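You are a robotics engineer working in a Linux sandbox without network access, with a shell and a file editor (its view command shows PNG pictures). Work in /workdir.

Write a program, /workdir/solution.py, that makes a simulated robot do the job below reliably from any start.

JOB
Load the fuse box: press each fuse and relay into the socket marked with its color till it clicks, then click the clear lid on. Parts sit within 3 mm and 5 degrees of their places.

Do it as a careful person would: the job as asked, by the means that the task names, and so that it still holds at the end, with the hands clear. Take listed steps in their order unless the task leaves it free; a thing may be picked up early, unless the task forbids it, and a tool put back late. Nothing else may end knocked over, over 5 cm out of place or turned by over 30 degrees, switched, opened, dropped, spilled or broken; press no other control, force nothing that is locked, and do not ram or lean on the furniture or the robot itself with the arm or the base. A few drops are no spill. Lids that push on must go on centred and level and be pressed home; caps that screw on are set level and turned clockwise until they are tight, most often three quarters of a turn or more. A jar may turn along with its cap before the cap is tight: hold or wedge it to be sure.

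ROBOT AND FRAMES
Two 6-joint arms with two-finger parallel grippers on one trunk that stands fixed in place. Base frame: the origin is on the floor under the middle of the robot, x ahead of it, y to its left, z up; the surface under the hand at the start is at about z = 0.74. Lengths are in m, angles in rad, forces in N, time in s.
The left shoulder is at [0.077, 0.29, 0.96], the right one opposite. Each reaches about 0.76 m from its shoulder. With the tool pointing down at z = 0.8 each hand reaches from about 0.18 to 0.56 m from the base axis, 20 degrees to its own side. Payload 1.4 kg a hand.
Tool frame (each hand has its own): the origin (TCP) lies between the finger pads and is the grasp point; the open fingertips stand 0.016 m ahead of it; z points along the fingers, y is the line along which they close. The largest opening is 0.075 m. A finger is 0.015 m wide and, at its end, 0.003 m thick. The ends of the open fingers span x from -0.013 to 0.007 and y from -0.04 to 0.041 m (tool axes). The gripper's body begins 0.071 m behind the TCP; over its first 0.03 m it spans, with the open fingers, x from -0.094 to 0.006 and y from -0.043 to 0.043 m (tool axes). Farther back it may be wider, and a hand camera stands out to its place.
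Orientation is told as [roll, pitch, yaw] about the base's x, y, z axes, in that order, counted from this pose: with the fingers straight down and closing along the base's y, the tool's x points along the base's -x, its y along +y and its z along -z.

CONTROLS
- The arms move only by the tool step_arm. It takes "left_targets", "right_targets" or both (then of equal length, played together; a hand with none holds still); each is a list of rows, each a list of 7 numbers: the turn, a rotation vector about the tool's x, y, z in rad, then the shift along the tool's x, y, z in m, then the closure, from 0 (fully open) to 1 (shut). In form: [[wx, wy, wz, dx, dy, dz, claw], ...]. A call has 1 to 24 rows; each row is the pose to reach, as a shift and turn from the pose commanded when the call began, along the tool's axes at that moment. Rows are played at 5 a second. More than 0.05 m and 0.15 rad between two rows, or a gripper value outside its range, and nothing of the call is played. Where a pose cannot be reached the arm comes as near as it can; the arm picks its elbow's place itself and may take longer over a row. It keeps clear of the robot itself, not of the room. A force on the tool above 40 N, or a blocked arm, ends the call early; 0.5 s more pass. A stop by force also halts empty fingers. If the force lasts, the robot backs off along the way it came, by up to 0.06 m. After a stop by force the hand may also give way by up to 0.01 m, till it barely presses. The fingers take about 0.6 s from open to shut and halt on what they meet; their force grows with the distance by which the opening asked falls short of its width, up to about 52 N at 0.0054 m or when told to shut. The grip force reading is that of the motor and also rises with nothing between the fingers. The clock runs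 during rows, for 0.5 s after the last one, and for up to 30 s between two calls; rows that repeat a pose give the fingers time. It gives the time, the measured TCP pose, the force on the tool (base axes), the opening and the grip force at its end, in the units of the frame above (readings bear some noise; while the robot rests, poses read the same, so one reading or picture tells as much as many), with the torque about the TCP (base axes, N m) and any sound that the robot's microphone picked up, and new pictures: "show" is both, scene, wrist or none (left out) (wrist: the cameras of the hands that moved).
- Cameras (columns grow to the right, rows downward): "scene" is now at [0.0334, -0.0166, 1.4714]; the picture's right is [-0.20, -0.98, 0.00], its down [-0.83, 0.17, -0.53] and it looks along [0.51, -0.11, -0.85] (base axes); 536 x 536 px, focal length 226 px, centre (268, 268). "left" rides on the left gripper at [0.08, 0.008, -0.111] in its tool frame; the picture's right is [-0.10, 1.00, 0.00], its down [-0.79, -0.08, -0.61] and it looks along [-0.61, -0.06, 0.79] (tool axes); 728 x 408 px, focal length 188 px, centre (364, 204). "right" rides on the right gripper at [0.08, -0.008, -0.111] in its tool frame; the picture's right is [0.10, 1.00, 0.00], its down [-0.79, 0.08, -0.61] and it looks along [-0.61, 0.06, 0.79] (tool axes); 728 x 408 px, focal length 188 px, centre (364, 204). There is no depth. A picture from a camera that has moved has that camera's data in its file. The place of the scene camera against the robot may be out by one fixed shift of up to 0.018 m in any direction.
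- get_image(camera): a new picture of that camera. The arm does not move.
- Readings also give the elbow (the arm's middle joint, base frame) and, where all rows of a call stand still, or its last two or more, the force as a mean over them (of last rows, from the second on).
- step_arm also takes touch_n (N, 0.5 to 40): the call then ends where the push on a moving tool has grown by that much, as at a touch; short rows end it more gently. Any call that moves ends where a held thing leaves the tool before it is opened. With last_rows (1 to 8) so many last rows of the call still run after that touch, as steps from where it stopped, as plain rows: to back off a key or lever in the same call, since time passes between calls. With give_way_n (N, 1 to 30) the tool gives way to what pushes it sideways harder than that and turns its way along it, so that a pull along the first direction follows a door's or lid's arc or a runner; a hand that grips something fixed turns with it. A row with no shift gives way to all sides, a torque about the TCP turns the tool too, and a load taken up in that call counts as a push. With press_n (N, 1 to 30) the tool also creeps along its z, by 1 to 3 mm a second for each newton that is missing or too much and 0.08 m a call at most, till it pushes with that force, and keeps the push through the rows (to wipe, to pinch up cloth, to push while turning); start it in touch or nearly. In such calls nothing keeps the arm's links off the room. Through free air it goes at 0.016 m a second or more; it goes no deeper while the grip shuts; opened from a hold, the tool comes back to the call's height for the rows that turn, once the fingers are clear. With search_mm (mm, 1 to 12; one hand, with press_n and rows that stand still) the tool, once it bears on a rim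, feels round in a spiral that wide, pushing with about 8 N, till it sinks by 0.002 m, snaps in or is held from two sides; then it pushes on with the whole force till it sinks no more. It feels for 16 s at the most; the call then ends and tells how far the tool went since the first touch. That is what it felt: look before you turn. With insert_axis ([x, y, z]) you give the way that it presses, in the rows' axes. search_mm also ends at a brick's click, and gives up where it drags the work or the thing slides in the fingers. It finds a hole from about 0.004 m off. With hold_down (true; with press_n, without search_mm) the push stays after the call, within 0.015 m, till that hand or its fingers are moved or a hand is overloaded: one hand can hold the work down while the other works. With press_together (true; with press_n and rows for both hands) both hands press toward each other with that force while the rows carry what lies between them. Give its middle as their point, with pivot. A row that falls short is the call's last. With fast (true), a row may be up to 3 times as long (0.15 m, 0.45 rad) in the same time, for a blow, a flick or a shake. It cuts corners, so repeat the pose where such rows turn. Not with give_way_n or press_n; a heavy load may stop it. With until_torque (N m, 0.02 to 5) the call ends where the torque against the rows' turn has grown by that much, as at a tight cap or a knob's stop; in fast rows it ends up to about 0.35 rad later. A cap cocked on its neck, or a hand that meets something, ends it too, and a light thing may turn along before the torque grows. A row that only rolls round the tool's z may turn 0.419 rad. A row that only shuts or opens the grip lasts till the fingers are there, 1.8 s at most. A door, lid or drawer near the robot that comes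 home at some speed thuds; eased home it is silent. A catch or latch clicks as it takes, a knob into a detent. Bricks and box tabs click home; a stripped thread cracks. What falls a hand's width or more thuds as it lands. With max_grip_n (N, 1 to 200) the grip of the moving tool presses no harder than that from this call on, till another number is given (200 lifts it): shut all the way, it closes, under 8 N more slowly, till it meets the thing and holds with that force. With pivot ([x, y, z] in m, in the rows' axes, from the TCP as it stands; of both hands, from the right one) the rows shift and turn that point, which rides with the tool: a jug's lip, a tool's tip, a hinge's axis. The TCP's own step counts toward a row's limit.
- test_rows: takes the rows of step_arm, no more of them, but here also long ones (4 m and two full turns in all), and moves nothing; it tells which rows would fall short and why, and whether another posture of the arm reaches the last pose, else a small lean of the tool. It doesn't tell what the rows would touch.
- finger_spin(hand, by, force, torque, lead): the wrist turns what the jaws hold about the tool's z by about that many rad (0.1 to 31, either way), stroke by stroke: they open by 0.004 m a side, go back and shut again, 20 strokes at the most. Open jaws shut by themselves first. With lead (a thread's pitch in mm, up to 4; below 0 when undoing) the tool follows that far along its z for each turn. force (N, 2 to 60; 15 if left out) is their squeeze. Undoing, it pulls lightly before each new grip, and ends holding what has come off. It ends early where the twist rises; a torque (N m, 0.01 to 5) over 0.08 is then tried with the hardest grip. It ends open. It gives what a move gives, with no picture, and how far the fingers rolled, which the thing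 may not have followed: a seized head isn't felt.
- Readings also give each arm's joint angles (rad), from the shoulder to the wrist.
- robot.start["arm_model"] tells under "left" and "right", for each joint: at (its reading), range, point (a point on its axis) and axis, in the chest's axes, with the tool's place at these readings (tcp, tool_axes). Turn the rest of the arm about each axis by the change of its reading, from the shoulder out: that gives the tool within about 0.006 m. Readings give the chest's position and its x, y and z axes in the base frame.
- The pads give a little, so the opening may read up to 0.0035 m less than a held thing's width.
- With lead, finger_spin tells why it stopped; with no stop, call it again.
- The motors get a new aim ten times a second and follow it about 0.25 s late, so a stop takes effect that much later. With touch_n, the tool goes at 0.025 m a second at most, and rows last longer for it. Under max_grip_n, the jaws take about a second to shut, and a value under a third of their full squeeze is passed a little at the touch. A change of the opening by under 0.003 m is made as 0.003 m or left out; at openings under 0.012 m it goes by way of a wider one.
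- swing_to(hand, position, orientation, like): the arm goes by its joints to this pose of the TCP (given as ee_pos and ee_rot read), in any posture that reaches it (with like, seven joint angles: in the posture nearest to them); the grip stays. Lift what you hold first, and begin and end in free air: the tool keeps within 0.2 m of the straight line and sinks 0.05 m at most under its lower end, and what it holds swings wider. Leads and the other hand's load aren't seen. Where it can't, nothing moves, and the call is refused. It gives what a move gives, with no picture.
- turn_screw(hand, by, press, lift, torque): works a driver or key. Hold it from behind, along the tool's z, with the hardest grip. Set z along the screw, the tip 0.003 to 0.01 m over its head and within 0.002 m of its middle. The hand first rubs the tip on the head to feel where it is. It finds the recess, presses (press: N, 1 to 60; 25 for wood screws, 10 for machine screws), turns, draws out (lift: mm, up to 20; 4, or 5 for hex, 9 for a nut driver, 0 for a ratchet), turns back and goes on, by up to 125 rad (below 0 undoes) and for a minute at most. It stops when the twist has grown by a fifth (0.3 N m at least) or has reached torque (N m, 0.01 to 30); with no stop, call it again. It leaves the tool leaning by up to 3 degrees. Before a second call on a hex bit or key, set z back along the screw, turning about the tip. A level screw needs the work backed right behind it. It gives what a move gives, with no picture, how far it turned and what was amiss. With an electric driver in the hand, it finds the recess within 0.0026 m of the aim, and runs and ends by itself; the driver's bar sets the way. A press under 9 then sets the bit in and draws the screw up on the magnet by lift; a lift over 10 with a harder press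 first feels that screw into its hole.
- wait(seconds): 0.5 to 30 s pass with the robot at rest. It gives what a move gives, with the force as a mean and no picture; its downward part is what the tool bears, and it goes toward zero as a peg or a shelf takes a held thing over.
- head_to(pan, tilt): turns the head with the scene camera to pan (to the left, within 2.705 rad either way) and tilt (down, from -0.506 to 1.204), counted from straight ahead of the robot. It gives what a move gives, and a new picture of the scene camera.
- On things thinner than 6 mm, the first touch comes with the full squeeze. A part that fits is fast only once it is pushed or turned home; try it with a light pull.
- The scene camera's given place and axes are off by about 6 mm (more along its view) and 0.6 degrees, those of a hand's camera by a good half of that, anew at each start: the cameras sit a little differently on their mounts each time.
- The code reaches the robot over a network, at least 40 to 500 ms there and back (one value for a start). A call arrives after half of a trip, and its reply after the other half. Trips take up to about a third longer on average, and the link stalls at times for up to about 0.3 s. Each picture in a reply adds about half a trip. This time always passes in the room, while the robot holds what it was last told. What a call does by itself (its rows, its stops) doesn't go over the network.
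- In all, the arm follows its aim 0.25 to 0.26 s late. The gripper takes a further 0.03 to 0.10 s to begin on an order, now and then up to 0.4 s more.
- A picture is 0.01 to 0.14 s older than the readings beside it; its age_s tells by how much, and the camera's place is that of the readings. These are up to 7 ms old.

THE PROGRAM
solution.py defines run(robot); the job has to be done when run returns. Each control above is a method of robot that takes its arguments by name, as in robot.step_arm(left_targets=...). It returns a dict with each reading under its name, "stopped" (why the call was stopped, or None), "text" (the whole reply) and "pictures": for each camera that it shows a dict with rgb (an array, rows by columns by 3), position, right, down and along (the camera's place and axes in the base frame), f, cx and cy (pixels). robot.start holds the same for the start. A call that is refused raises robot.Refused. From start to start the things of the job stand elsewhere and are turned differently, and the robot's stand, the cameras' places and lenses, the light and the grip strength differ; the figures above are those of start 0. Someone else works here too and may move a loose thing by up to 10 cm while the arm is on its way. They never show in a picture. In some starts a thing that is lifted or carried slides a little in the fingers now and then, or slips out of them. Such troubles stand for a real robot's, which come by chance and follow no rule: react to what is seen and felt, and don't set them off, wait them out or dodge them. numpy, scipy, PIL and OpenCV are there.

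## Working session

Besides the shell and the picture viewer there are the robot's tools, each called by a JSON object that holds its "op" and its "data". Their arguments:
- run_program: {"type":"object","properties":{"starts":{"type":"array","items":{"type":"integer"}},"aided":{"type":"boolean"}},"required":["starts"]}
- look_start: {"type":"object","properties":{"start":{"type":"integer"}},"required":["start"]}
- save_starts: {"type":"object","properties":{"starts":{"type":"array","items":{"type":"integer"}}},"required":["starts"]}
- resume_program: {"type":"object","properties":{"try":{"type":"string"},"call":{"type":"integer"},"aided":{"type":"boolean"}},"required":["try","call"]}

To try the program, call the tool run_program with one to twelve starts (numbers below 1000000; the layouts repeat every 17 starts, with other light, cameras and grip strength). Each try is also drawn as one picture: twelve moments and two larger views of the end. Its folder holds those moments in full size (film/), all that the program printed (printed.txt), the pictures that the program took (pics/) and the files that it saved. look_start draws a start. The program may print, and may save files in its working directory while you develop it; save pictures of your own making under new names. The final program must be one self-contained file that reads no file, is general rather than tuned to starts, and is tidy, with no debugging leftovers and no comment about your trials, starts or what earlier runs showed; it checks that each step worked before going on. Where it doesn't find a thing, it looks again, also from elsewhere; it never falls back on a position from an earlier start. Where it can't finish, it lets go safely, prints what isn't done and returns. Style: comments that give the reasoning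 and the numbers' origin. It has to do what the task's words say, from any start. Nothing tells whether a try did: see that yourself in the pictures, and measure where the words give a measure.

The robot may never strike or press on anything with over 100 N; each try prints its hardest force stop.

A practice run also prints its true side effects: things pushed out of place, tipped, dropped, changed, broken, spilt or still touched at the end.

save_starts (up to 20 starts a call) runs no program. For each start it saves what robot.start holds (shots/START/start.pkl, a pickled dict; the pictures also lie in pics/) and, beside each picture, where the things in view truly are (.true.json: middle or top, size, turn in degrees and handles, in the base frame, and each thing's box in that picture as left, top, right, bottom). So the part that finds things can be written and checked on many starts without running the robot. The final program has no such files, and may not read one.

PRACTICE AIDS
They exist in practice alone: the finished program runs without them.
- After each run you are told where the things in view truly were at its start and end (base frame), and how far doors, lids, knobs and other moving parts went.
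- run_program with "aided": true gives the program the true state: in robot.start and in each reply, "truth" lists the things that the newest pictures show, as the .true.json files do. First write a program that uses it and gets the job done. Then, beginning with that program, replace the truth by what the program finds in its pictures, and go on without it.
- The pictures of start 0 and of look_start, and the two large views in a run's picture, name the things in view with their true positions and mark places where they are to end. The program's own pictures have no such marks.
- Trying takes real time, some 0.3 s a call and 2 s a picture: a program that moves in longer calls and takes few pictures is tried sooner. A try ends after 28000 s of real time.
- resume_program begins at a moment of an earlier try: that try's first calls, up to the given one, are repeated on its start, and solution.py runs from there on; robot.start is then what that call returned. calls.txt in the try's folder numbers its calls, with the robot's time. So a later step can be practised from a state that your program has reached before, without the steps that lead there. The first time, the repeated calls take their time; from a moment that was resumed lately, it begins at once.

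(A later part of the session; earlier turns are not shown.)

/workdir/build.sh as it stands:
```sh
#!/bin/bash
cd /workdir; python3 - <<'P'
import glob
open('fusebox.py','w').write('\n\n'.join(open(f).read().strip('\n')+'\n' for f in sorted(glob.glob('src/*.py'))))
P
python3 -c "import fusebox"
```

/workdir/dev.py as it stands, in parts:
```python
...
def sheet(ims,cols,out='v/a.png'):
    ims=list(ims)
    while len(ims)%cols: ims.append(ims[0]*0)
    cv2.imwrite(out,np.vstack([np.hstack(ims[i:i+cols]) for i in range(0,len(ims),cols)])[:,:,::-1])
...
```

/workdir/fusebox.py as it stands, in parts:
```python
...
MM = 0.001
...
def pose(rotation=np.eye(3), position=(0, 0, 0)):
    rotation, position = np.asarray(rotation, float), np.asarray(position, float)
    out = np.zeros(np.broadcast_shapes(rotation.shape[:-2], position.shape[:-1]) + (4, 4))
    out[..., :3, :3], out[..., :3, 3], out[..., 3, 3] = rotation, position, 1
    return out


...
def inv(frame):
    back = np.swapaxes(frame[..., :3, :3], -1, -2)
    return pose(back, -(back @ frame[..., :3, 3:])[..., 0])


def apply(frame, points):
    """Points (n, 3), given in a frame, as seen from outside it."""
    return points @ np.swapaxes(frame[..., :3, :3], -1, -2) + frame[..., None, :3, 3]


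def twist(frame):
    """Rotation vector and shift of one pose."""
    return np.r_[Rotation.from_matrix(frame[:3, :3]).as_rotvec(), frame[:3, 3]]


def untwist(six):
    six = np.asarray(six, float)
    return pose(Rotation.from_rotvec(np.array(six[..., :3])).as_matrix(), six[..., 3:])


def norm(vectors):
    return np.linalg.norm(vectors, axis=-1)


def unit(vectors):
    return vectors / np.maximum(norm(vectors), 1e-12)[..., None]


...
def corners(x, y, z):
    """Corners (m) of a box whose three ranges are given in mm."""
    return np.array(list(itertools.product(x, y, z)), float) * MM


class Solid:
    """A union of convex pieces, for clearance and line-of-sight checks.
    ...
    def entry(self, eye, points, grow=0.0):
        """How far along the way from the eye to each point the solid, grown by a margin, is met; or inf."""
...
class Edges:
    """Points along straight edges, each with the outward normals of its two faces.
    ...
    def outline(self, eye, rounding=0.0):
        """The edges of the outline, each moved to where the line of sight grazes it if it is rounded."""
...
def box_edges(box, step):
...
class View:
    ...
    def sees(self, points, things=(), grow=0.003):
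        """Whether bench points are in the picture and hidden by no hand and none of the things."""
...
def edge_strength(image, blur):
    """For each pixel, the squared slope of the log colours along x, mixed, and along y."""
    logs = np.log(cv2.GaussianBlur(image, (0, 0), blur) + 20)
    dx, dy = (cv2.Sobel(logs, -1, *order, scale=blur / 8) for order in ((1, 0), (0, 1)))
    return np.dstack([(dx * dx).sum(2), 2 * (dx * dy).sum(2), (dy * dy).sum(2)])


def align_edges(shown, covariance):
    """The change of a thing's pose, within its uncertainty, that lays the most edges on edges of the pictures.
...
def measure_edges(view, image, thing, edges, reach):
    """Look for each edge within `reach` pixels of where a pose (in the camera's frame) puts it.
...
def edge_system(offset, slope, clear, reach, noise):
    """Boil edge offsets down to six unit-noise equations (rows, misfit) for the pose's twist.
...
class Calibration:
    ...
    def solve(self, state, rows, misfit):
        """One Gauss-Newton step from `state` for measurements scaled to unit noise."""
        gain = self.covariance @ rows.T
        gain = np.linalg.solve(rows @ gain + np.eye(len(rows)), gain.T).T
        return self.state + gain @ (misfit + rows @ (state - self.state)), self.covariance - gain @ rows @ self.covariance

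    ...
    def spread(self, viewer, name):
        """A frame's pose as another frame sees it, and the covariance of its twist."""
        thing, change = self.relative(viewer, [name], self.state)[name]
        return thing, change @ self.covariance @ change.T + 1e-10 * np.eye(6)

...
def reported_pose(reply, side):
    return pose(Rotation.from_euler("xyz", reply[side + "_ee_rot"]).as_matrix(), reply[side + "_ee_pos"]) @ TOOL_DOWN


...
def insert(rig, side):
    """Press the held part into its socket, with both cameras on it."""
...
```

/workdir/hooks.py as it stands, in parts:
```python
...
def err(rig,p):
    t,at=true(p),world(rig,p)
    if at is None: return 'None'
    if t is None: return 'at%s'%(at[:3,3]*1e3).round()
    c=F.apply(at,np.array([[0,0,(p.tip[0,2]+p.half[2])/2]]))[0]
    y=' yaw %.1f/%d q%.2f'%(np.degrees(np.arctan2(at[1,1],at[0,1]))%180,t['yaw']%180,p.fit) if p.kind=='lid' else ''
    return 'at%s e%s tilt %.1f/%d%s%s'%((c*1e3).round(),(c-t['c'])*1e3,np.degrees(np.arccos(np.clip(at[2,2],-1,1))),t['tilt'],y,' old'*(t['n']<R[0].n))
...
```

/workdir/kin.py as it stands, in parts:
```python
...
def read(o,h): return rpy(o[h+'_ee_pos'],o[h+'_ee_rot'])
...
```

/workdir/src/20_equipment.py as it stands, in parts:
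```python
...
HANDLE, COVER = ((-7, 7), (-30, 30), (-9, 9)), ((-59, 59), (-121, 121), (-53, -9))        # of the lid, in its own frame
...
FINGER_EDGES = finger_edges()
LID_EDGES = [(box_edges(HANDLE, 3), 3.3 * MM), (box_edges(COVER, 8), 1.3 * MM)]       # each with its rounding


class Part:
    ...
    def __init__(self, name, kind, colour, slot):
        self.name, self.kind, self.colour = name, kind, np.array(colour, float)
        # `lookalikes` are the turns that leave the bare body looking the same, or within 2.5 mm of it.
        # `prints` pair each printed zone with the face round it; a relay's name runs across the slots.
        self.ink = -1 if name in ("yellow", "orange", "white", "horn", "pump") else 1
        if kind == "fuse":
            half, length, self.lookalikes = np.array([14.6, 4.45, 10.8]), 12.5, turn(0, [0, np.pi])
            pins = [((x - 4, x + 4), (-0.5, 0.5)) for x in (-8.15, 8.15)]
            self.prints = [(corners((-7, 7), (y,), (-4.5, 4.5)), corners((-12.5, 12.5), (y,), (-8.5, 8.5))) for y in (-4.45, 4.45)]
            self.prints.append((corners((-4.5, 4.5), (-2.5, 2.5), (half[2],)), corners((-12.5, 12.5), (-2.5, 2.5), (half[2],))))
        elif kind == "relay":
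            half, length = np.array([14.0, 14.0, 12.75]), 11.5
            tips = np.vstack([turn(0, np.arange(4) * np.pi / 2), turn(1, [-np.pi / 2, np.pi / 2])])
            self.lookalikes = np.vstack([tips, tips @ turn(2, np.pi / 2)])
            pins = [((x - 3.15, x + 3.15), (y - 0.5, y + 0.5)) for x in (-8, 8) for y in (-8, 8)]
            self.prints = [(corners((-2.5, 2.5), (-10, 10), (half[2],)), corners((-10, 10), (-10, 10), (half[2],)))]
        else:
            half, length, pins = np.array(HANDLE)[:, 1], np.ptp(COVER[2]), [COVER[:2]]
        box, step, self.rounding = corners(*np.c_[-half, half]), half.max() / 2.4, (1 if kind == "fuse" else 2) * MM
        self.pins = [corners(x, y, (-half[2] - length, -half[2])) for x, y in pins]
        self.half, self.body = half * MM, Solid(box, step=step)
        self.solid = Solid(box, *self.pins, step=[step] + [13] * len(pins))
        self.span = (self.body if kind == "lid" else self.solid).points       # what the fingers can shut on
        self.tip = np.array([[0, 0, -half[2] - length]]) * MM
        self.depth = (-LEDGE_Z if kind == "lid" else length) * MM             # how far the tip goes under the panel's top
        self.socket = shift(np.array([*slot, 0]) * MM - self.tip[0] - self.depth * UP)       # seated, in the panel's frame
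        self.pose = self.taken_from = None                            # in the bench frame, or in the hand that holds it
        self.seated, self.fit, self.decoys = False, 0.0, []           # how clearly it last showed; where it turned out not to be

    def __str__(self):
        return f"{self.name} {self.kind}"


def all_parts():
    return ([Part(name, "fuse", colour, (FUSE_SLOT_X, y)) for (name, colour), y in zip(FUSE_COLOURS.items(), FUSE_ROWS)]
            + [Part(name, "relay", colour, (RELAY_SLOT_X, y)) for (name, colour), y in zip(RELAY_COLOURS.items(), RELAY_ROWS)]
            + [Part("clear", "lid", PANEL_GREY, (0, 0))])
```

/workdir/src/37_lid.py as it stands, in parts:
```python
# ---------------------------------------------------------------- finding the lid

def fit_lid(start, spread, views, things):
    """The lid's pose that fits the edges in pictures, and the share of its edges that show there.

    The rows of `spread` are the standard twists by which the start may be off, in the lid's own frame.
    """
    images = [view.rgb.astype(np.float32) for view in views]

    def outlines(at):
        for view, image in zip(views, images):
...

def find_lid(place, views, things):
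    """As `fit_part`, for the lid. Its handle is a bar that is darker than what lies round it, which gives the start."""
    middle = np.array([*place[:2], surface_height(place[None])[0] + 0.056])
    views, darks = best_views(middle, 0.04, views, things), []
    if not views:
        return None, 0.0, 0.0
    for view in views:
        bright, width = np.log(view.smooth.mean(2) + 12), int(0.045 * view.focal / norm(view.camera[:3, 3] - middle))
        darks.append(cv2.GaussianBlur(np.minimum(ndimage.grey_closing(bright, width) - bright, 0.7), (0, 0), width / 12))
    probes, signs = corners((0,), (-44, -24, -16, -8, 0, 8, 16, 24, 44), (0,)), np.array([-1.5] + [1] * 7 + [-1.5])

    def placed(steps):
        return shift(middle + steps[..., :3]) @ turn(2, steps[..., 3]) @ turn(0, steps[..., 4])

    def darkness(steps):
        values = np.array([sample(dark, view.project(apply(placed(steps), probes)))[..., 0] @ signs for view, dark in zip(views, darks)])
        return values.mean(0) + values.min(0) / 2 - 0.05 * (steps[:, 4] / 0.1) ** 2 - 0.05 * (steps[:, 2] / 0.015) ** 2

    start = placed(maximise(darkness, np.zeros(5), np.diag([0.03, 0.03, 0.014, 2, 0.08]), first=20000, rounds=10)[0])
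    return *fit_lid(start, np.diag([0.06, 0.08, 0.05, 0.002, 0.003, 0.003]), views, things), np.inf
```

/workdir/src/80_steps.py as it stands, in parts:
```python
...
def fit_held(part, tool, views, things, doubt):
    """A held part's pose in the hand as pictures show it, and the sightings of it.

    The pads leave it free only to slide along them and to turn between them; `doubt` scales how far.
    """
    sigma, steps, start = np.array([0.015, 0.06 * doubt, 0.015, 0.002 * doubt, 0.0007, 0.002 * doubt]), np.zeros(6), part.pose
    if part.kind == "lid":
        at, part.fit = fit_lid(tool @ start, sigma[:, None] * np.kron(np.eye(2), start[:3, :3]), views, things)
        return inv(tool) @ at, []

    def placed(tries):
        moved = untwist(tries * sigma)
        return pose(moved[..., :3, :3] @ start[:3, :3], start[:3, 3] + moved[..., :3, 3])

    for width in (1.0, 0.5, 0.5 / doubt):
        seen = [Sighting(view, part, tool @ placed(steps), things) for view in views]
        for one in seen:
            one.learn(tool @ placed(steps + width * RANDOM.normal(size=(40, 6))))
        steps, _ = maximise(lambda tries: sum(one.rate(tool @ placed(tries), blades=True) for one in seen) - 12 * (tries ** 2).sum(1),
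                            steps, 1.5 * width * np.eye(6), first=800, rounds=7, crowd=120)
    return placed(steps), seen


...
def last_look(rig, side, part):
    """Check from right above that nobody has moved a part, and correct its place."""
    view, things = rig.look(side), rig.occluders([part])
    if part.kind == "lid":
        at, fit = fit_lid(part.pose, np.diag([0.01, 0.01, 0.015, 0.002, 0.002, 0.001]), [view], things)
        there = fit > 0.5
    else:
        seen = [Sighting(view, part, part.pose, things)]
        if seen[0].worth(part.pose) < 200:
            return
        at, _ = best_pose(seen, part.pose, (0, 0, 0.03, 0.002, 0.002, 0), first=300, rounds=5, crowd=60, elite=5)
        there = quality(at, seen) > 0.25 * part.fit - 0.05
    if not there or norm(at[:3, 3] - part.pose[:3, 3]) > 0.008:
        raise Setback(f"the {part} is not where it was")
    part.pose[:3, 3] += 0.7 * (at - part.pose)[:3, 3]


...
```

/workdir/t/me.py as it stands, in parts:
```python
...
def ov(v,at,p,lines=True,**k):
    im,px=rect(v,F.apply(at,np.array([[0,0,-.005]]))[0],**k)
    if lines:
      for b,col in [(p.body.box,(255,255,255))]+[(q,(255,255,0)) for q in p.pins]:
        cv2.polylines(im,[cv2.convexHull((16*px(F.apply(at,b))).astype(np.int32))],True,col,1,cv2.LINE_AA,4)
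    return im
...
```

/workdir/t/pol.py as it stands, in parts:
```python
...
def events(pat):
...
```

View /workdir/v/a.png

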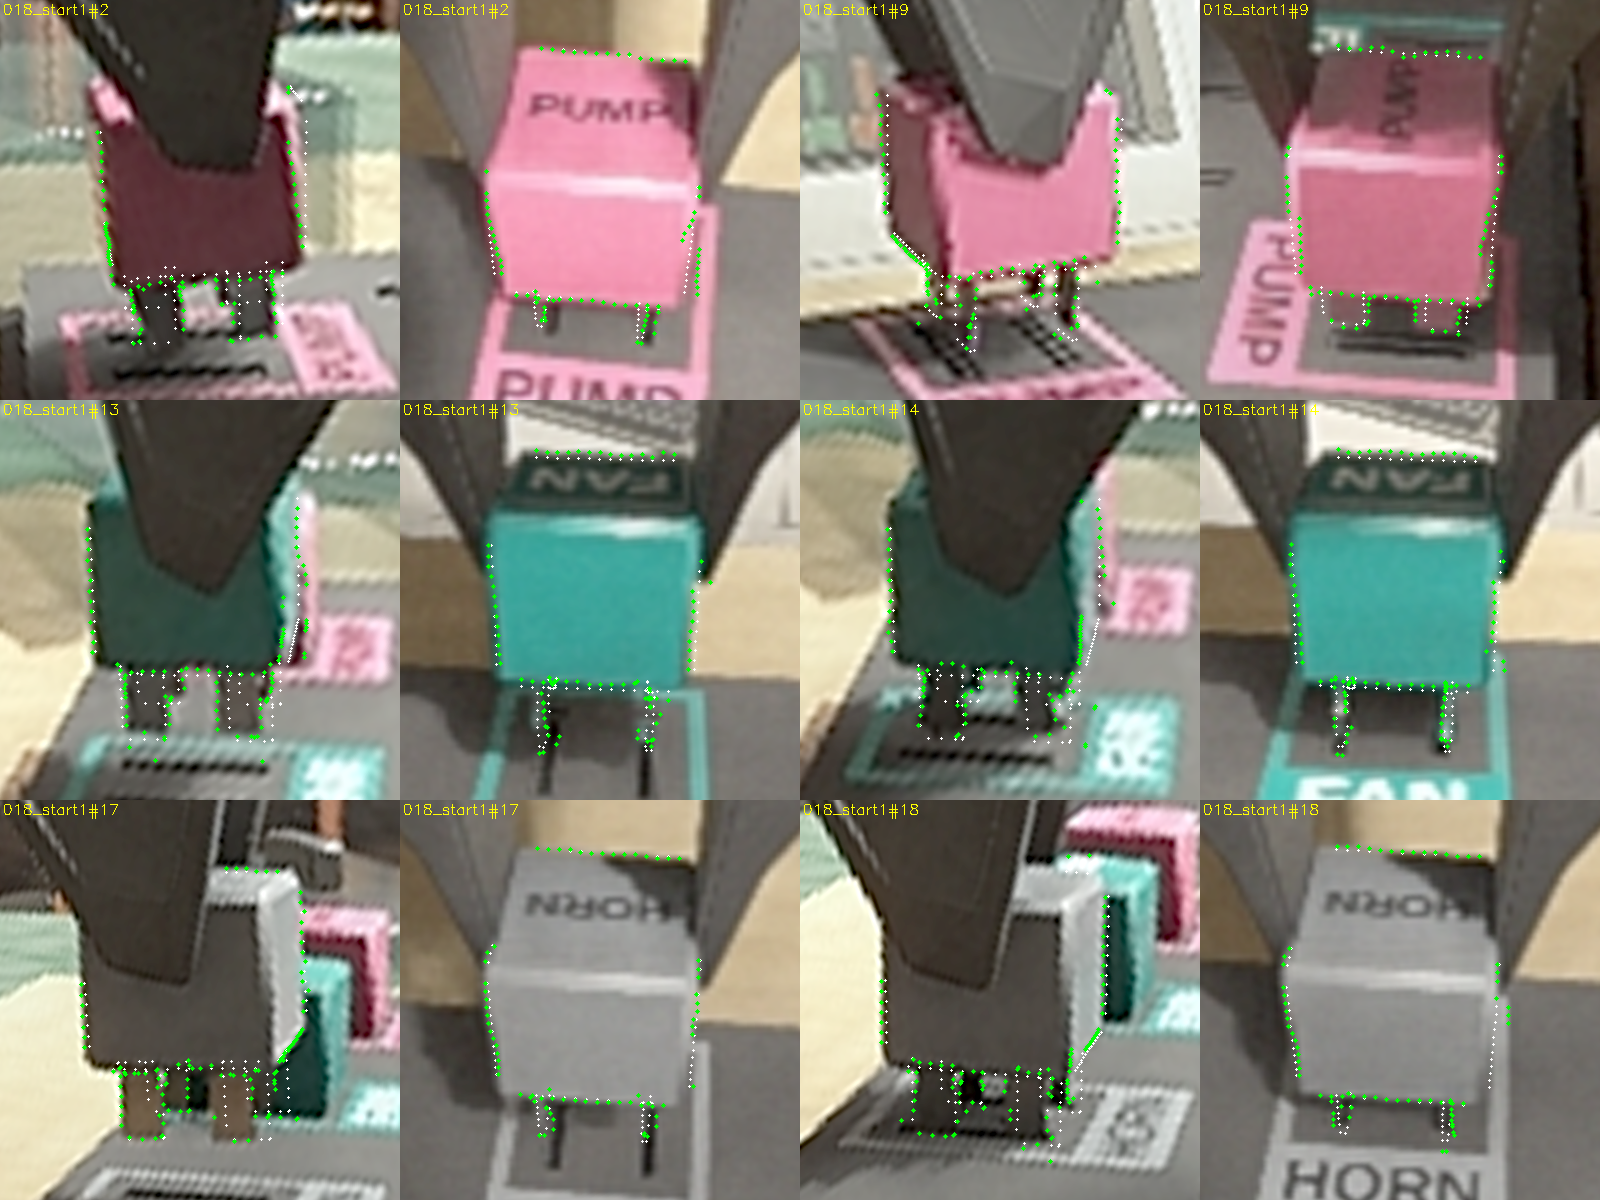

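```bash
cd /workdir; cat > t/dims.py <<'E'
from pol import *
kind=sys.argv[1]
data=[[e['tool']@e['after'],vs,things,p,e,tag] for tag,p,e,vs,things in events(['017*','018*']) if p.kind==kind and (e['true']['c'][2]>.012 or abs(e['true']['c'][1])>.13)]
D=np.array({'relay':[14,14,12.75,2,7,3.15,7.5,11.5,.4],'fuse':[14.6,4.45,10.8,1,8.15,4,0,12.5,.4]}[kind])+1e-3
def model(D,eye):
    b=F.box_edges(np.c_[-D[:3],D[:3]],2).outline(eye,D[3]*1e-3)
    pins=[((x-D[5],x+D[5]),(y-D[8],y+D[8]),(-D[2]-D[7],-D[2])) for x in(-D[4],D[4]) for y in ((-D[6],D[6]) if kind=='relay' else (0,))]
    q=sum((F.box_edges(x,2) for x in pins),F.Edges([])).outline(eye)
    q=q[q.points[:,2]<-(D[2]+.5)*1e-3]
    return b,q,pins
n=len(D)
for it,reach in enumerate((3,2.5,2,2,1.5,1.5,1.5,1.5)):
    H=np.diag(np.r_[np.ones(n)*1.,100,100]);H[8,8]=1e4;g=np.zeros(n+2);back=[];cnt=0
    for at,vs,things,p,e,tag in data:
        A=[];b=[]
        for k,v in enumerate(vs):
            im=v.rgb.astype(np.float32);thing=F.inv(v.camera)@at;eye=F.inv(thing)[:3,3];M=model(D,eye);dM=[model(D+1e-4*np.eye(n)[i],eye) for i in range(n)]
            for j in (0,1):
                E=M[j];m=v.sees(F.apply(at,E.points),things,.0015)
                if j:
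                    m&=p.body.entry(eye,E.points,.0007)>1
                    m&=np.min([F.Solid(F.corners(*x),step=99).entry(eye,E.points,-.0002) for x in M[2]],0)>.999
                    if abs(F.unit(eye)[1])<.4: continue
                if m.sum()<3 or any(len(x[j].rows)!=len(E.rows) for x in dM): continue
                off,sl,cl=F.measure_edges(v,im,thing,E[m],reach);J=np.zeros((len(off),n+2+18));J[:,n+2:n+8]=sl;J[:,n+8+6*k:n+14+6*k]=sl;J[:,n+j]=1
                for i in range(n): J[:,i]=((dM[i][j].points-E.points)[m]*sl[:,3:]).sum(1)/1e-4
                w=cl/(1+(off/(.4*reach))**2);A.append(J*w[:,None]);b.append(off*w)
        P0=np.zeros((18,n+20));P0[:,n+2:]=np.diag(np.r_[10,10,10,200,200,200,np.tile([200,200,200,2000,2000,2000],2)])
        A=np.vstack(A+[P0]);b=np.r_[np.concatenate(b),np.zeros(18)];N=A.T@A;r=A.T@b;K=np.linalg.inv(N[n+2:,n+2:])
        H+=N[:n+2,:n+2]-N[:n+2,n+2:]@K@N[n+2:,:n+2];g+=r[:n+2]-N[:n+2,n+2:]@K@r[n+2:];back.append((K@r[n+2:],K@N[n+2:,:n+2]))
    x=np.linalg.solve(H,g);D=D+x[:n]
    for d,(a,B) in zip(data,back): d[0]=d[0]@F.untwist((a-B@x)[:6])
    print(D.round(2).tolist(),x[n:].round(2).tolist(),flush=True)
X=np.array([np.r_[(F.apply(at,np.array([[0,0,-D[7]/2e3]]))[0]-e['true']['c'])*1e3,np.degrees(np.arccos(min(1,at[2,2])))-e['true']['tilt']] for at,vs,things,p,e,tag in data if e['true']['tilt']<25])
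np.set_printoptions(precision=2);print(len(X),X.mean(0),X.std(0))
E
(./py t/dims.py relay > /tmp/a.txt 2>&1 & ./py t/dims.py fuse; wait; cat /tmp/a.txt)
```

```text
[14.17, 4.36, 10.63, 0.36, 7.94, 3.72, 0.0, 12.35, 0.4] [0.05, -0.01]
[14.07, 4.35, 10.57, 0.19, 7.9, 3.67, 0.0, 12.36, 0.4] [0.05, -0.01]
[14.03, 4.34, 10.52, 0.08, 7.9, 3.67, 0.0, 12.38, 0.4] [0.04, -0.0]
[14.0, 4.33, 10.49, -0.02, 7.89, 3.67, 0.0, 12.41, 0.4] [0.03, -0.0]
[13.98, 4.32, 10.46, -0.1, 7.9, 3.68, 0.0, 12.45, 0.4] [0.02, -0.0]
[13.96, 4.31, 10.43, -0.17, 7.9, 3.68, 0.0, 12.47, 0.4] [0.02, -0.0]
[13.95, 4.3, 10.41, -0.25, 7.9, 3.68, 0.0, 12.49, 0.4] [0.02, -0.0]
[13.92, 4.29, 10.38, -0.33, 7.91, 3.68, 0.0, 12.51, 0.4] [0.02, -0.0]
10 [ 0.83  0.12 -0.51  0.23] [0.31 0.3  0.44 1.11]
[13.89, 14.0, 12.85, 1.48, 6.88, 3.09, 7.95, 11.33, 0.4] [0.14, -0.01]
[13.88, 14.02, 12.91, 1.46, 6.85, 3.05, 8.01, 11.26, 0.4] [0.15, 0.0]
[13.89, 14.05, 12.94, 1.52, 6.83, 3.02, 8.0, 11.21, 0.4] [0.13, -0.0]
[13.9, 14.05, 12.93, 1.53, 6.82, 3.01, 8.0, 11.18, 0.4] [0.12, -0.0]
[13.9, 14.06, 12.92, 1.56, 6.82, 3.0, 7.98, 11.19, 0.4] [0.09, -0.0]
[13.91, 14.06, 12.92, 1.58, 6.82, 2.99, 7.98, 11.19, 0.4] [0.1, -0.0]
[13.92, 14.08, 12.93, 1.6, 6.82, 2.99, 7.98, 11.18, 0.4] [0.1, -0.0]
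[13.93, 14.08, 12.93, 1.62, 6.82, 2.98, 7.99, 11.17, 0.4] [0.1, -0.0]
40 [ 1.   -0.86 -0.2   0.41] [0.45 0.62 0.35 1.32]
```

```bash
cd /workdir; python3 - <<'E'
p='/workdir/src/20_equipment.py';s=open(p).read()
s=s.replace("LID_EDGES = [(box_edges(HANDLE, 3), 3.3 * MM), (box_edges(COVER, 8), 1.3 * MM)]       # each with its rounding\n","")
s=s.replace("np.array([14.6, 4.45, 10.8]), 12.5,","np.array([14.3, 4.4, 10.7]), 12.5,").replace("((x - 4, x + 4), (-0.5, 0.5)) for x in (-8.15, 8.15)","((x - 3.7, x + 3.7), (-0.4, 0.4)) for x in (-7.9, 7.9)")
s=s.replace("np.array([14.0, 14.0, 12.75]), 11.5","np.array([14.0, 14.0, 13.0]), 11.1").replace("((x - 3.15, x + 3.15), (y - 0.5, y + 0.5)) for x in (-8, 8) for y in (-8, 8)","((x - 3, x + 3), (y - 0.4, y + 0.4)) for x in (-6.85, 6.85) for y in (-8, 8)")
s=s.replace('''        box, step, self.rounding = corners(*np.c_[-half, half]), half.max() / 2.4, (1 if kind == "fuse" else 2) * MM
        self.pins = [corners(x, y, (-half[2] - length, -half[2])) for x, y in pins]
''','''        box, step, pins = corners(*np.c_[-half, half]), half.max() / 2.4, [(x, y, (-half[2] - length, -half[2])) for x, y in pins]
        self.pins, self.rounding = [corners(*pin) for pin in pins], {"fuse": 0.5, "relay": 1.6, "lid": 3.3}[kind] * MM
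        self.edges = box_edges(np.c_[-half, half], step / 4), sum((box_edges(pin, length / 6) for pin in pins), Edges([]))
''')
s=s.replace('''        return f"{self.name} {self.kind}"
''','''        return f"{self.name} {self.kind}"

    def outlines(self, eye):
        """The edges of the body and of the pins that stand out for an eye in the part's frame."""
        body, pins = self.edges
        if self.kind == "lid":
            return body.outline(eye, self.rounding), pins.outline(eye, 1.3 * MM)
        body, pins = (edges[np.isinf(self.solid.entry(eye, edges.points - MM * edges.inward))] for edges in self.edges)
        # Blades that are seen edge-on are thinner than a pixel's blur.
        return body.outline(eye, self.rounding), pins.outline(eye) if abs(unit(eye)[1]) > 0.4 else Edges([])
''')
open(p,'w').write(s)
p='/workdir/src/37_lid.py';s=open(p).read()
a=s.index('def fit_lid(');b=s.index('def find_lid(')
s=s[:a]+'''def outlines(part, at, views, things):
    """For each picture that shows them: the view, the part's pose in its camera's frame, and a set of edges."""
    for view in views:
        thing = inv(view.camera) @ at
        for edges in part.outlines(inv(thing)[:3, 3]):
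            edges = edges[view.sees(apply(at, edges.points), things, 0.0015)]
            if len(edges.rows) > 3:
                yield view, thing, edges


def polish(part, at, start, spread, views, things):
    """A pose that is right to a pixel or two, made exact; and the share of the part's edges that show there.

    `start` is the pose to be expected, and the rows of `spread` the standard twists by which that may be off.
    """
    images, prior = {view: view.rgb.astype(np.float32) for view in views}, np.linalg.inv(spread).T
    for reach in (3.0, 2.5, 2.0, 1.5, 1.5):
        rows, misfit, found = [prior], [-prior @ twist(inv(start) @ at)], [[False]]
        for view, thing, edges in outlines(part, at, views, things):
            offset, slope, clear = measure_edges(view, images[view], thing, edges, reach)
            system = edge_system(offset, slope, clear, reach, 0.8)
            rows.append(system[0])
            misfit.append(system[1])
            found.append(clear & (np.abs(offset) < 1.2))
        at = at @ untwist(np.linalg.lstsq(np.vstack(rows), np.concatenate(misfit), rcond=None)[0])
    return at, np.concatenate(found).mean()


def fit_lid(lid, start, spread, views, things):
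    """As `polish`, for a lid that may be some pixels off."""
    at = start
    for blur, scale in ((2.5, 1), (1.2, 0.1)):
        # The cover only tints what is behind it, so its edges are about half as strong as others.
        shown = [(view, 4 * edge_strength(view.rgb.astype(np.float32), blur), thing, edges)
                 for view, thing, edges in outlines(lid, at, views, things)]
        if shown:
            at = at @ align_edges(shown, scale * spread.T @ spread)
    return polish(lid, at, start, spread, views, things)


'''+s[b:]
s=s.replace("def find_lid(place,","def find_lid(lid, place,").replace("*fit_lid(start,","*fit_lid(lid, start,").replace("finding the lid","exact poses from edges")
open(p,'w').write(s)
p='/workdir/src/35_parts.py';s=open(p).read()
s=s.replace("find_lid(place,","find_lid(part, place,")
open(p,'w').write(s)
p='/workdir/src/80_steps.py';s=open(p).read()
s=s.replace('''    if part.kind == "lid":
        at, part.fit = fit_lid(tool @ start, sigma[:, None] * np.kron(np.eye(2), start[:3, :3]), views, things)
''','''    spread = sigma[:, None] * np.kron(np.eye(2), start[:3, :3])
    if part.kind == "lid":
        at, part.fit = fit_lid(part, tool @ start, spread, views, things)
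''')
s=s.replace("    return placed(steps), seen\n","    at, part.fit = polish(part, tool @ placed(steps), tool @ start, spread, views, things)\n    return inv(tool) @ at, seen\n")
s=s.replace("fit_lid(part.pose,","fit_lid(part, part.pose,")
open(p,'w').write(s)
E
./build.sh; cat > t/mev.py <<'E'
from pol import *
import time
ims=[];E=[];pol=F.polish;last=[0]
def spy(part,at,*a): last[0]=at;return pol(part,at,*a)
F.polish=spy
for tag,p,e,vs,things in events(sys.argv[1:]):
        p.pose=e['before'];t=e['true']
        t0=time.time();at,seen=F.fit_held(p,e['tool'],vs,things,e['doubt']);at=e['tool']@at
        def er(at): return np.r_[(F.apply(at,np.array([[0,0,(p.tip[0,2]+p.half[2])/2]]))[0]-t['c'])*1e3,np.degrees(np.arccos(min(1,at[2,2])))-t['tilt']]
        o,a,b=er(e['tool']@e['after']),er(last[0]),er(at);E.append((p.kind,t['tilt']<25,o,a,b,p.fit))
        if F.norm(b[:3]-[.6,-.3,-.3])>1.6 or abs(b[3])>2:
            print(tag,p.name,'old',o,'mid',a,'new',b,'%d q%.2f'%(t['tilt'],p.fit))
            ims+=[ov(v,at,p,N=200) for v in vs];cv2.putText(ims[-2],tag,(2,14),0,.4,(255,255,0),1)
np.set_printoptions(precision=2)
for kind in('fuse','relay'):
  for up in (True,False):
    X=np.array([np.r_[o,a,b,q] for k,u,o,a,b,q in E if k==kind and u==up])
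    if len(X): print(kind,'socket' if up else 'pass',len(X),'\n mean',X.mean(0),'\n sd  ',X.std(0),X[:,-1].min())
if ims: sheet(ims[:30],6)
E
./py t/mev.py '017*' '018*'
```

```text
017_start1#0 white old [0.7 0.5 1.6 0.3] mid [0.7 0.5 1.8 1.2] new [ 0.9  0.4  1.6 -0.4] 47 q0.98
017_start7#9 horn old [ 0.9 -0.2 -0.2  8.6] mid [ 1.  -0.2 -0.7 -2.8] new [ 1.   0.3  0.1 -4.6] 6 q0.84
018_start4#0 pump old [-0.5 -0.2 -3.3  1.9] mid [-0.5 -0.4 -3.3  2.6] new [-0.1 -0.7 -4.5  3.3] 45 q0.81
018_start4#1 pump old [-0.1 -0.  -1.  -1.9] mid [ 0.2  0.1 -1.2 -2.7] new [ 0.4 -0.2 -0.7 -2.2] 3 q0.95
018_start4#4 horn old [-0.3  0.1 -0.6 -4.7] mid [-0.1  0.2  1.1  0.1] new [-0.   0.3 -0.1 -2.2] 63 q0.96
018_start4#5 horn old [-0.6 -0.4 -0.4 -1.3] mid [-0.7 -0.6 -0.8 -2.8] new [ 0.  -0.2 -0.2 -2.3] 4 q0.81
018_start4#6 horn old [-0.4 -0.4 -0.7 -1.5] mid [-0.4 -0.4 -0.4 -3. ] new [ 0.2 -0.4 -0.5 -2.6] 4 q0.78
018_start5#0 pump old [0.9 0.7 0.3 1.4] mid [ 0.8  0.3 -0.1 -6.3] new [ 1.3  0.4 -0.4 -2.8] 38 q0.94
018_start5#3 pump old [ 0.8 -1.2 -0.9  0.6] mid [-1.5 -1.3 -1.1  1.1] new [-0.6 -1.5 -2.5 -1.5] 2 q0.55
018_start5#5 horn old [ 0.9 -0.8  0.2  2.6] mid [ 0.9 -0.5  0.3  4.1] new [ 0.8  0.7 -0.1  2.1] 3 q0.88
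018_start5#7 horn old [ 0.6  0.7 -2.  -2.5] mid [ 0.7  0.6 -1.6 -1.4] new [ 1.   0.1 -1.5 -2.3] 3 q0.76
018_start8#1 pump old [ 1.4 -0.9 -0.1 -1.6] mid [ 1.2 -1.  -0.2 -1.3] new [ 1.5 -0.6 -0.2 -3.4] 4 q0.91
018_start8#3 pump old [ 1.1 -0.6 -0.8 -5.5] mid [ 0.7 -0.7 -0.5 -3.2] new [ 0.9 -0.7 -0.5 -2.9] 6 q0.89
018_start8#11 pump old [ 0.9 -1.1 -0.5 -1.9] mid [ 1.  -1.2 -0.5 -2.6] new [ 1.1 -0.8 -0.6 -2.2] 3 q0.84
018_start8#13 pump old [ 0.6 -0.9 -1.   1.1] mid [ 0.7 -1.1 -0.6  1.3] new [ 0.4 -0.2 -0.4  2.1] 0 q0.85
018_start8#16 fan old [ 1.1 -0.9  0.1 -3.1] mid [ 0.7 -1.  -0.1 -2.5] new [ 1.2 -0.8  0.2 -2.8] 4 q0.99
018_start8#17 fan old [ 0.7 -1.   0.2 -3.8] mid [ 0.7 -1.1  0.  -2.3] new [ 1.2 -0.7  0.  -2.7] 4 q0.85
018_start8#18 fan old [ 0.3 -1.1  0.4 -3.3] mid [ 0.2 -1.2  0.1 -1.9] new [ 0.6 -0.9  0.3 -2.1] 4 q0.88
fuse socket 14 
 mean [ 0.41 -0.08 -0.34  0.07  0.43 -0.08 -0.62 -0.25  0.79 -0.02 -0.44 -0.78  0.92] 
 sd   [0.66 0.43 0.79 1.76 0.59 0.36 0.54 1.38 0.34 0.32 0.4  0.72 0.06] 0.7945205479452054
fuse pass 2 
 mean [ 0.62  0.76  1.29  0.88  0.54  0.67  1.24  0.98  0.9   0.37  0.77 -0.6   0.95] 
 sd   [0.04 0.23 0.27 0.6  0.15 0.13 0.58 0.21 0.02 0.05 0.79 0.19 0.03] 0.9247311827956989
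relay socket 50 
 mean [ 0.74 -0.7  -0.45 -0.98  0.71 -0.75 -0.46 -0.97  1.01 -0.46 -0.37 -1.01  0.85] 
 sd   [0.65 0.6  0.8  2.21 0.71 0.61 0.73 1.77 0.5  0.47 0.5  1.31 0.08] 0.553030303030303
relay pass 15 
 mean [ 0.32 -0.33  0.18 -1.02  0.32 -0.6   0.25 -0.86  0.79 -0.04 -0.38 -0.22  0.91] 
 sd   [0.63 0.85 1.1  2.62 0.71 0.53 1.08 2.44 0.52 0.56 1.17 1.64 0.06] 0.7619047619047619
```

```bash
cd /workdir; cat > t/var.py <<'E'
from pol import *
ev=[x for x in events(['017*','018*']) if x[2]['true']['tilt']<25 and x[2]['true']['c'][2]>.012]
np.set_printoptions(precision=2)
def run(name,sig,only=None):
    X={'fuse':[],'relay':[]}
    for tag,p,e,vs,things in ev:
        at=e['tool']@e['after'];sp=np.array(sig)[:,None]*np.kron(np.eye(2),e['after'][:3,:3])
        for k in range(2): at,q=F.polish(p,at,e['tool']@e['after'],sp,vs if only is None else vs[only:only+1],things)
        t=e['true'];d=F.twist(F.pose((F.inv(e['tool'])@at)[:3,:3]@e['after'][:3,:3].T))
        X[p.kind].append(np.r_[(F.apply(at,np.array([[0,0,(p.tip[0,2]+p.half[2])/2]]))[0]-t['c'])*1e3,np.degrees(np.arccos(min(1,at[2,2])))-t['tilt'],np.degrees(d[:3])])
        if name=='wide' and p.kind=='relay': print(tag,p.name,t['tilt'],t['yaw'],'bench rot',np.degrees(F.twist(F.pose(at[:3,:3]@(np.eye(3) if at[0,0]>0 else np.diag([-1,-1,1])))))[:3],'tool',np.degrees(d[:3]),'closing',e['tool'][:3,1].round())
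    for k,x in X.items(): print(name,k,len(x),np.mean(x,0),np.std(x,0))
run('base',[.015,.06,.015,.002,.0007,.002]);run('wide',[.06,.1,.06,.003,.002,.003])
E
./py t/var.py
```

```text
base fuse 10 [ 0.89 -0.05 -0.41 -0.57  0.14  0.75 -0.17] [0.28 0.3  0.47 0.82 0.11 0.79 0.14]
base relay 40 [ 1.02 -0.5  -0.23 -0.7   0.23  0.74 -0.01] [0.43 0.41 0.32 1.41 0.37 2.1  0.39]
017_start1#6 pump 1 90.0 bench rot [-1.59 -1.19 -0.83] tool [ 1.07 -1.81  2.1 ] closing [-1. -0. -0.]
017_start1#7 pump 2 -91.0 bench rot [-3.35 -0.66 -0.85] tool [ 0.27 -2.33  3.46] closing [ 1. -0.  0.]
017_start7#9 horn 6 91.0 bench rot [-5.23  4.04  0.06] tool [  3.46 -10.45  -1.83] closing [-0.  1.  0.]
018_start1#1 pump 2 -90.0 bench rot [-2.98  2.09 -2.87] tool [2.75 4.49 1.2 ] closing [0. 1. 0.]
018_start1#2 pump 4 -88.0 bench rot [-3.14  4.05 -1.86] tool [3.68 3.29 0.89] closing [-0.  1.  0.]
018_start1#3 pump 4 -88.0 bench rot [-2.89  3.47 -1.62] tool [ 3.25  2.37 -0.05] closing [-0.  1.  0.]
018_start1#4 pump 3 -87.0 bench rot [-5.62  3.04 -2.76] tool [5.17 4.06 1.49] closing [-0.  1. -0.]
018_start1#5 pump 4 -87.0 bench rot [-2.97  4.   -0.18] tool [2.56 5.93 0.17] closing [-0.  1.  0.]
018_start1#6 pump 6 -87.0 bench rot [-1.27  5.3   0.58] tool [ 1.09  3.55 -1.52] closing [-0.  1.  0.]
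018_start1#8 pump 1 90.0 bench rot [ 0.44  0.06 -0.37] tool [-0.21  1.31  0.06] closing [-1. -0.  0.]
018_start1#9 pump 2 91.0 bench rot [-2.15  0.52  0.23] tool [-0.42  3.09 -0.23] closing [-1. -0.  0.]
018_start1#10 pump 3 91.0 bench rot [-2.98  0.33  0.74] tool [-0.36  1.32 -0.66] closing [-1. -0.  0.]
018_start1#13 fan 2 90.0 bench rot [ 0.02  1.13 -0.4 ] tool [ 0.63 -0.63  0.69] closing [-0.  1. -0.]
018_start1#14 fan 1 89.0 bench rot [ 0.03  0.03 -1.76] tool [ 1.41 -1.06  0.89] closing [ 0.  1. -0.]
018_start1#17 horn 2 90.0 bench rot [-1.71  1.24 -0.54] tool [ 1.75 -2.19  0.09] closing [-0.  1. -0.]
018_start1#18 horn 1 90.0 bench rot [-2.64 -1.82 -1.18] tool [ 2.57 -1.06 -0.05] closing [-0.  1.  0.]
018_start4#1 pump 3 90.0 bench rot [-2.34  0.14 -0.44] tool [ 1.63 -0.72 -0.17] closing [ 0.  1. -0.]
018_start4#2 pump 2 89.0 bench rot [-2.97 -0.45 -0.9 ] tool [ 2.97  0.21 -0.13] closing [0. 1. 0.]
018_start4#5 horn 4 89.0 bench rot [-3.95 -1.88 -1.2 ] tool [ 3.14  0.57 -0.37] closing [ 0.  1. -0.]
018_start4#6 horn 4 90.0 bench rot [-4.95  0.31  0.28] tool [ 3.61 -2.04 -2.31] closing [-0.  1.  0.]
018_start5#1 pump 1 90.0 bench rot [-1.3   0.8  -2.48] tool [1.46 1.94 1.76] closing [-0.  1. -0.]
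018_start5#2 pump 2 90.0 bench rot [-0.    2.76 -1.95] tool [0.28 3.05 1.52] closing [-0.  1.  0.]
018_start5#5 horn 3 -91.0 bench rot [-5.27  0.9  -1.03] tool [-0.38 -0.29 -0.08] closing [-1.  0.  0.]
018_start5#6 horn 2 -90.0 bench rot [1.05 0.59 1.07] tool [-0.54 -1.98 -0.42] closing [-1. -0.  0.]
018_start8#1 pump 4 90.0 bench rot [ 1.5  -0.11 -0.72] tool [-1.09  2.23  0.17] closing [ 0.  1. -0.]
018_start8#2 pump 4 91.0 bench rot [0.94 1.9  0.85] tool [-1.    3.11 -1.56] closing [-0.  1. -0.]
018_start8#3 pump 6 91.0 bench rot [1.52 3.59 0.73] tool [-1.27  3.58 -1.28] closing [-0.  1. -0.]
018_start8#4 pump 5 92.0 bench rot [1.05 3.57 1.76] tool [-1.41  2.25 -1.83] closing [-0.  1. -0.]
018_start8#5 pump 4 92.0 bench rot [0.59 2.37 2.2 ] tool [-1.12  2.36 -2.09] closing [-0.  1. -0.]
018_start8#6 pump 4 92.0 bench rot [-0.61  2.48  1.8 ] tool [-0.2   3.54 -2.37] closing [-0.  1. -0.]
018_start8#8 pump 3 90.0 bench rot [-0.11 -2.89 -0.66] tool [3.02 0.76 0.82] closing [-1.  0.  0.]
018_start8#9 pump 3 89.0 bench rot [ 2.29 -1.47  0.33] tool [ 1.21 -2.31 -0.1 ] closing [-1.  0.  0.]
018_start8#10 pump 2 89.0 bench rot [ 2.43 -0.49  0.4 ] tool [-0.14 -1.42  0.02] closing [-1.  0.  0.]
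018_start8#11 pump 3 89.0 bench rot [-1.   -1.47 -0.88] tool [0.85 0.21 0.94] closing [-1.  0.  0.]
018_start8#12 pump 1 88.0 bench rot [-1.21 -1.27 -2.32] tool [ 1.69 -0.13  1.65] closing [-1.  0.  0.]
018_start8#16 fan 4 -89.0 bench rot [ 2.33  1.19 -0.83] tool [-1.64  1.84  0.98] closing [-0.  1. -0.]
018_start8#17 fan 4 -89.0 bench rot [1.73 1.44 0.12] tool [-1.56  1.48 -0.16] closing [-0.  1. -0.]
018_start8#18 fan 4 -89.0 bench rot [1.08 2.09 0.56] tool [-0.67  1.6  -0.49] closing [-0.  1. -0.]
018_start8#21 horn 1 90.0 bench rot [-1.73 -2.05 -1.19] tool [ 1.94 -0.28  0.23] closing [-0.  1. -0.]
018_start8#22 horn 2 90.0 bench rot [-1.91 -0.26  0.27] tool [ 1.87  0.65 -0.69] closing [-0.  1.  0.]
wide fuse 10 [ 0.87  0.03 -0.4  -0.27  0.83  0.46 -1.29] [0.29 0.29 0.49 0.93 0.4  0.79 0.56]
wide relay 40 [ 1.03 -0.64 -0.22  0.01  1.03  0.75  0.02] [0.42 0.51 0.3  1.32 1.73 2.77 1.25]
```

```bash
cd /workdir; sed -n 78,84p runs/018_start1/calls.txt | cut -c1-200; cat > solution.py <<'E'
import sys;sys.path.insert(0,'/workdir')
from hooks import *
def run(robot):
    def show(o):
        T={x['name']:x for x in o.get('truth') or []}
        print(o['t'],o['right_ee_pos'],o['right_force'],T.get('pump relay'),o.get('heard'),o.get('stopped'),o['text'][:600] if 'search' in o['text'] or o.get('stopped') else '')
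    show(robot.get_image(camera='right')|robot.start|{})
    R=F.reported_pose(robot.start,'right')[:3,:3]
    o=robot.step_arm(right_targets=[[0,0,0,0,0,0,1.]]*2,press_n=8,search_mm=3,insert_axis=(R.T@[0,0,-1.]).tolist(),show='wrist');show(o);print(o['text'][:1500])
E
```

```text
78 182.0 s step_arm
79 183.3 s step_arm
80 184.5 s step_arm
81 186.3 s step_arm
82 187.5 s step_arm
83 188.8 s step_arm
84 190.0 s step_arm
```

{"op": "resume_program", "data": {"try": "018_start1", "call": 81, "aided": true}}

```text
start 1: the program ran to its end; ended at 204 s after 2 calls; force stops 0; side effects: fb relay pink is still touched; picture: runs/020_start1/film.png
truly, at the start (base frame, m): yellow maxi fuse middle [0.515, 0.045, 0.774], turned -90.0 degrees; green maxi fuse middle [0.387, -0.205, 0.752], turned 179.0 degrees; orange maxi fuse middle [0.515, -0.029, 0.774], turned -90.0 degrees; red maxi fuse middle [0.381, -0.087, 0.751], turned 150.0 degrees; blue maxi fuse middle [0.382, -0.143, 0.752], turned 180.0 degrees; brown maxi fuse middle [0.515, 0.008, 0.774], turned -90.0 degrees; white maxi fuse middle [0.366, -0.032, 0.744], turned -168.0 degrees; purple maxi fuse middle [0.673, 0.152, 0.744], turned 96.0 degrees; horn relay middle [0.669, 0.04, 0.769], turned 129.0 degrees; fan relay middle [0.627, -0.122, 0.769], turned 121.0 degrees; pump relay middle [0.515, 0.161, 0.754], turned 50.0 degrees; fuse box lid middle [0.581, -0.548, 0.786], turned 117.0 degrees; black fuse panel middle [0.505, -0.23, 0.775], turned -90.0 degrees; fuse box parts board middle [0.545, -0.23, 0.754], turned -90.0 degrees; mailer leaflet middle [0.617, 0.66, 0.913], turned -90.0 degrees
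truly, at the end (base frame, m): yellow maxi fuse middle [0.515, 0.045, 0.774], turned -90.0 degrees; green maxi fuse middle [0.387, -0.205, 0.752], turned 179.0 degrees; orange maxi fuse middle [0.515, -0.029, 0.774], turned -90.0 degrees; red maxi fuse middle [0.381, -0.087, 0.751], turned 150.0 degrees; blue maxi fuse middle [0.382, -0.143, 0.752], turned 180.0 degrees; brown maxi fuse middle [0.515, 0.008, 0.774], turned -90.0 degrees; white maxi fuse middle [0.366, -0.032, 0.744], turned -168.0 degrees; purple maxi fuse middle [0.673, 0.152, 0.744], turned 96.0 degrees; horn relay middle [0.669, 0.04, 0.769], turned 131.0 degrees; fan relay middle [0.627, -0.122, 0.769], turned 122.0 degrees; pump relay middle [0.537, -0.3, 0.807], turned -90.0 degrees; fuse box lid middle [0.581, -0.548, 0.786], turned 117.0 degrees; black fuse panel middle [0.505, -0.23, 0.775], turned -90.0 degrees; fuse box parts board middle [0.545, -0.23, 0.754], turned -90.0 degrees; fuse box leaflet middle [0.81, -0.23, 0.873], turned -90.0 degrees
186.3 [0.5345, -0.2984, 0.8364] [-4.4, 0.4, 5.9] {'name': 'pump relay', 'centre': [0.537, -0.3, 0.812], 'size': [0.028, 0.028, 0.037], 'yaw': -88.0, 'tilt': 3, 'foot_top_z': [0.793, 0.831]} None None 
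203.5 [0.534, -0.3003, 0.8301] [0.1, -0.1, 9.2] {'name': 'pump relay', 'centre': [0.537, -0.3, 0.807], 'size': [0.028, 0.028, 0.037], 'yaw': -90.0, 'tilt': 2, 'foot_top_z': [0.788, 0.826]} None None 
t: 203.5
left_ee_pos: [0.4802, -0.1704, 0.8682]
left_ee_rot: [1.14, -0.442, -2.979]
left_force: [-1.2, 1.7, 0.8]
left_mean force: [-1.58, 1.61, 0.74]
left_ft_torque: [-0.04, 0.0, 0.01]
left_width: 0.0363
left_grip_force: 0.0
left_joint angles: [0.696, 0.902, 0.0, 1.464, -0.209, 0.754, -1.541]
left_elbow: [0.2341, 0.1542, 1.124]
right_ee_pos: [0.534, -0.3003, 0.8301]
right_ee_rot: [-0.012, -0.154, 0.024]
right_force: [0.1, -0.1, 9.2]
right_mean force: [-0.49, 0.08, 9.25]
right_ft_torque: [-0.02, -0.02, 0.02]
right_width: 0.0269
right_grip_force: 49.8
right_joint angles: [0.003, 0.932, 0.0, 1.051, 1.004, 1.58, -0.021]
right_elbow: [0.292, -0.299, 1.1169]
right joints allow a turn about the tool's z of: [2.094, -2.094]
the right tool went since the first touch: [-0.0005, -0.0002, -0.0057]
chest position: [-0.0002, 0.0002, 0.9599]
chest axes: [[1.0, 0.0, 0.0002], [0.0, 1.0, -0.0001], [-0.0002, 0.0001, 1.0]]
head pan, tilt: [-0.281, 0.871]
```

```bash
cd /workdir; cat > solution.py <<'E'
import sys;sys.path.insert(0,'/workdir')
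from hooks import *
def run(robot):
    def show(o):
        T={x['name']:x for x in o.get('truth') or []}
        print(o['t'],o['right_ee_pos'],o['right_force'],T.get('pump relay',{}).get('centre'),o.get('heard'),o.get('stopped'))
    R=F.reported_pose(robot.start,'right')[:3,:3];d=R.T@[0,0,-1.]
    o=robot.step_arm(right_targets=[[0,0,0,0,0,0,1.]]*2,press_n=8,search_mm=3,insert_axis=d.tolist(),show='wrist');show(o)
    show(robot.wait(seconds=1))
    show(robot.step_arm(right_targets=[[0,0,0,0,0,0,1.]]*2,show='wrist'))
    for k in range(5): o=robot.step_arm(right_targets=[[0,0,0,*(-.003*d),1.],[0,0,0,*(-.006*d),1.]],show='wrist');show(o)
    try: show(robot.swing_to(hand='right',position=o['right_ee_pos'],orientation=o['right_ee_rot']))
    except robot.Refused as e: print(e)
E
```

```text
(no output)
```

{"op": "resume_program", "data": {"try": "018_start1", "call": 81, "aided": true}}

```text
start 1: the program ran to its end; ended at 213 s after 9 calls; force stops 0; side effects: fb relay pink is still touched; picture: runs/021_start1/film.png
truly, at the start (base frame, m): yellow maxi fuse middle [0.515, 0.045, 0.774], turned -90.0 degrees; green maxi fuse middle [0.387, -0.205, 0.752], turned 179.0 degrees; orange maxi fuse middle [0.515, -0.029, 0.774], turned -90.0 degrees; red maxi fuse middle [0.381, -0.087, 0.751], turned 150.0 degrees; blue maxi fuse middle [0.382, -0.143, 0.752], turned 180.0 degrees; brown maxi fuse middle [0.515, 0.008, 0.774], turned -90.0 degrees; white maxi fuse middle [0.366, -0.032, 0.744], turned -168.0 degrees; purple maxi fuse middle [0.673, 0.152, 0.744], turned 96.0 degrees; horn relay middle [0.669, 0.04, 0.769], turned 129.0 degrees; fan relay middle [0.627, -0.122, 0.769], turned 121.0 degrees; pump relay middle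 [0.515, 0.161, 0.754], turned 50.0 degrees; fuse box lid middle [0.581, -0.548, 0.786], turned 117.0 degrees; black fuse panel middle [0.505, -0.23, 0.775], turned -90.0 degrees; fuse box parts board middle [0.545, -0.23, 0.754], turned -90.0 degrees; mailer leaflet middle [0.617, 0.66, 0.913], turned -90.0 degrees
truly, at the end (base frame, m): yellow maxi fuse middle [0.515, 0.045, 0.774], turned -90.0 degrees; green maxi fuse middle [0.387, -0.205, 0.752], turned 179.0 degrees; orange maxi fuse middle [0.515, -0.029, 0.774], turned -90.0 degrees; red maxi fuse middle [0.381, -0.087, 0.751], turned 150.0 degrees; blue maxi fuse middle [0.382, -0.143, 0.752], turned 180.0 degrees; brown maxi fuse middle [0.515, 0.008, 0.774], turned -90.0 degrees; white maxi fuse middle [0.366, -0.032, 0.744], turned -168.0 degrees; purple maxi fuse middle [0.673, 0.152, 0.744], turned 96.0 degrees; horn relay middle [0.669, 0.04, 0.769], turned 129.0 degrees; fan relay middle [0.627, -0.122, 0.769], turned 120.0 degrees; pump relay middle [0.537, -0.3, 0.807], turned -90.0 degrees; fuse box lid middle [0.581, -0.548, 0.786], turned 117.0 degrees; black fuse panel middle [0.505, -0.23, 0.775], turned -90.0 degrees; fuse box parts board middle [0.545, -0.23, 0.754], turned -90.0 degrees; fuse box leaflet middle [0.81, -0.23, 0.873], turned -90.0 degrees
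203.3 [0.5347, -0.2985, 0.8302] [-1.3, 0.3, 9.4] [0.537, -0.3, 0.807] None None
205.0 [0.5348, -0.2987, 0.8302] [-0.7, -0.3, 11.0] [0.537, -0.3, 0.807] None None
206.1 [0.5348, -0.2987, 0.8302] [-1.2, -0.8, 8.7] [0.537, -0.3, 0.807] None None
207.2 [0.5347, -0.299, 0.8304] [-3.4, 0.5, 7.0] [0.537, -0.3, 0.807] None None
208.3 [0.5349, -0.2983, 0.8307] [-5.8, -0.7, 5.0] [0.537, -0.3, 0.807] None None
209.4 [0.535, -0.2981, 0.8312] [0.2, 0.3, 1.9] [0.537, -0.3, 0.807] None None
210.6 [0.5348, -0.2986, 0.8312] [-5.0, -0.3, 0.3] [0.537, -0.3, 0.807] None None
211.7 [0.535, -0.299, 0.8318] [-3.1, 0.0, 0.4] [0.537, -0.3, 0.807] None None
212.6 [0.5353, -0.2995, 0.8319] [-0.7, 0.5, -0.5] [0.537, -0.3, 0.807] None None
```

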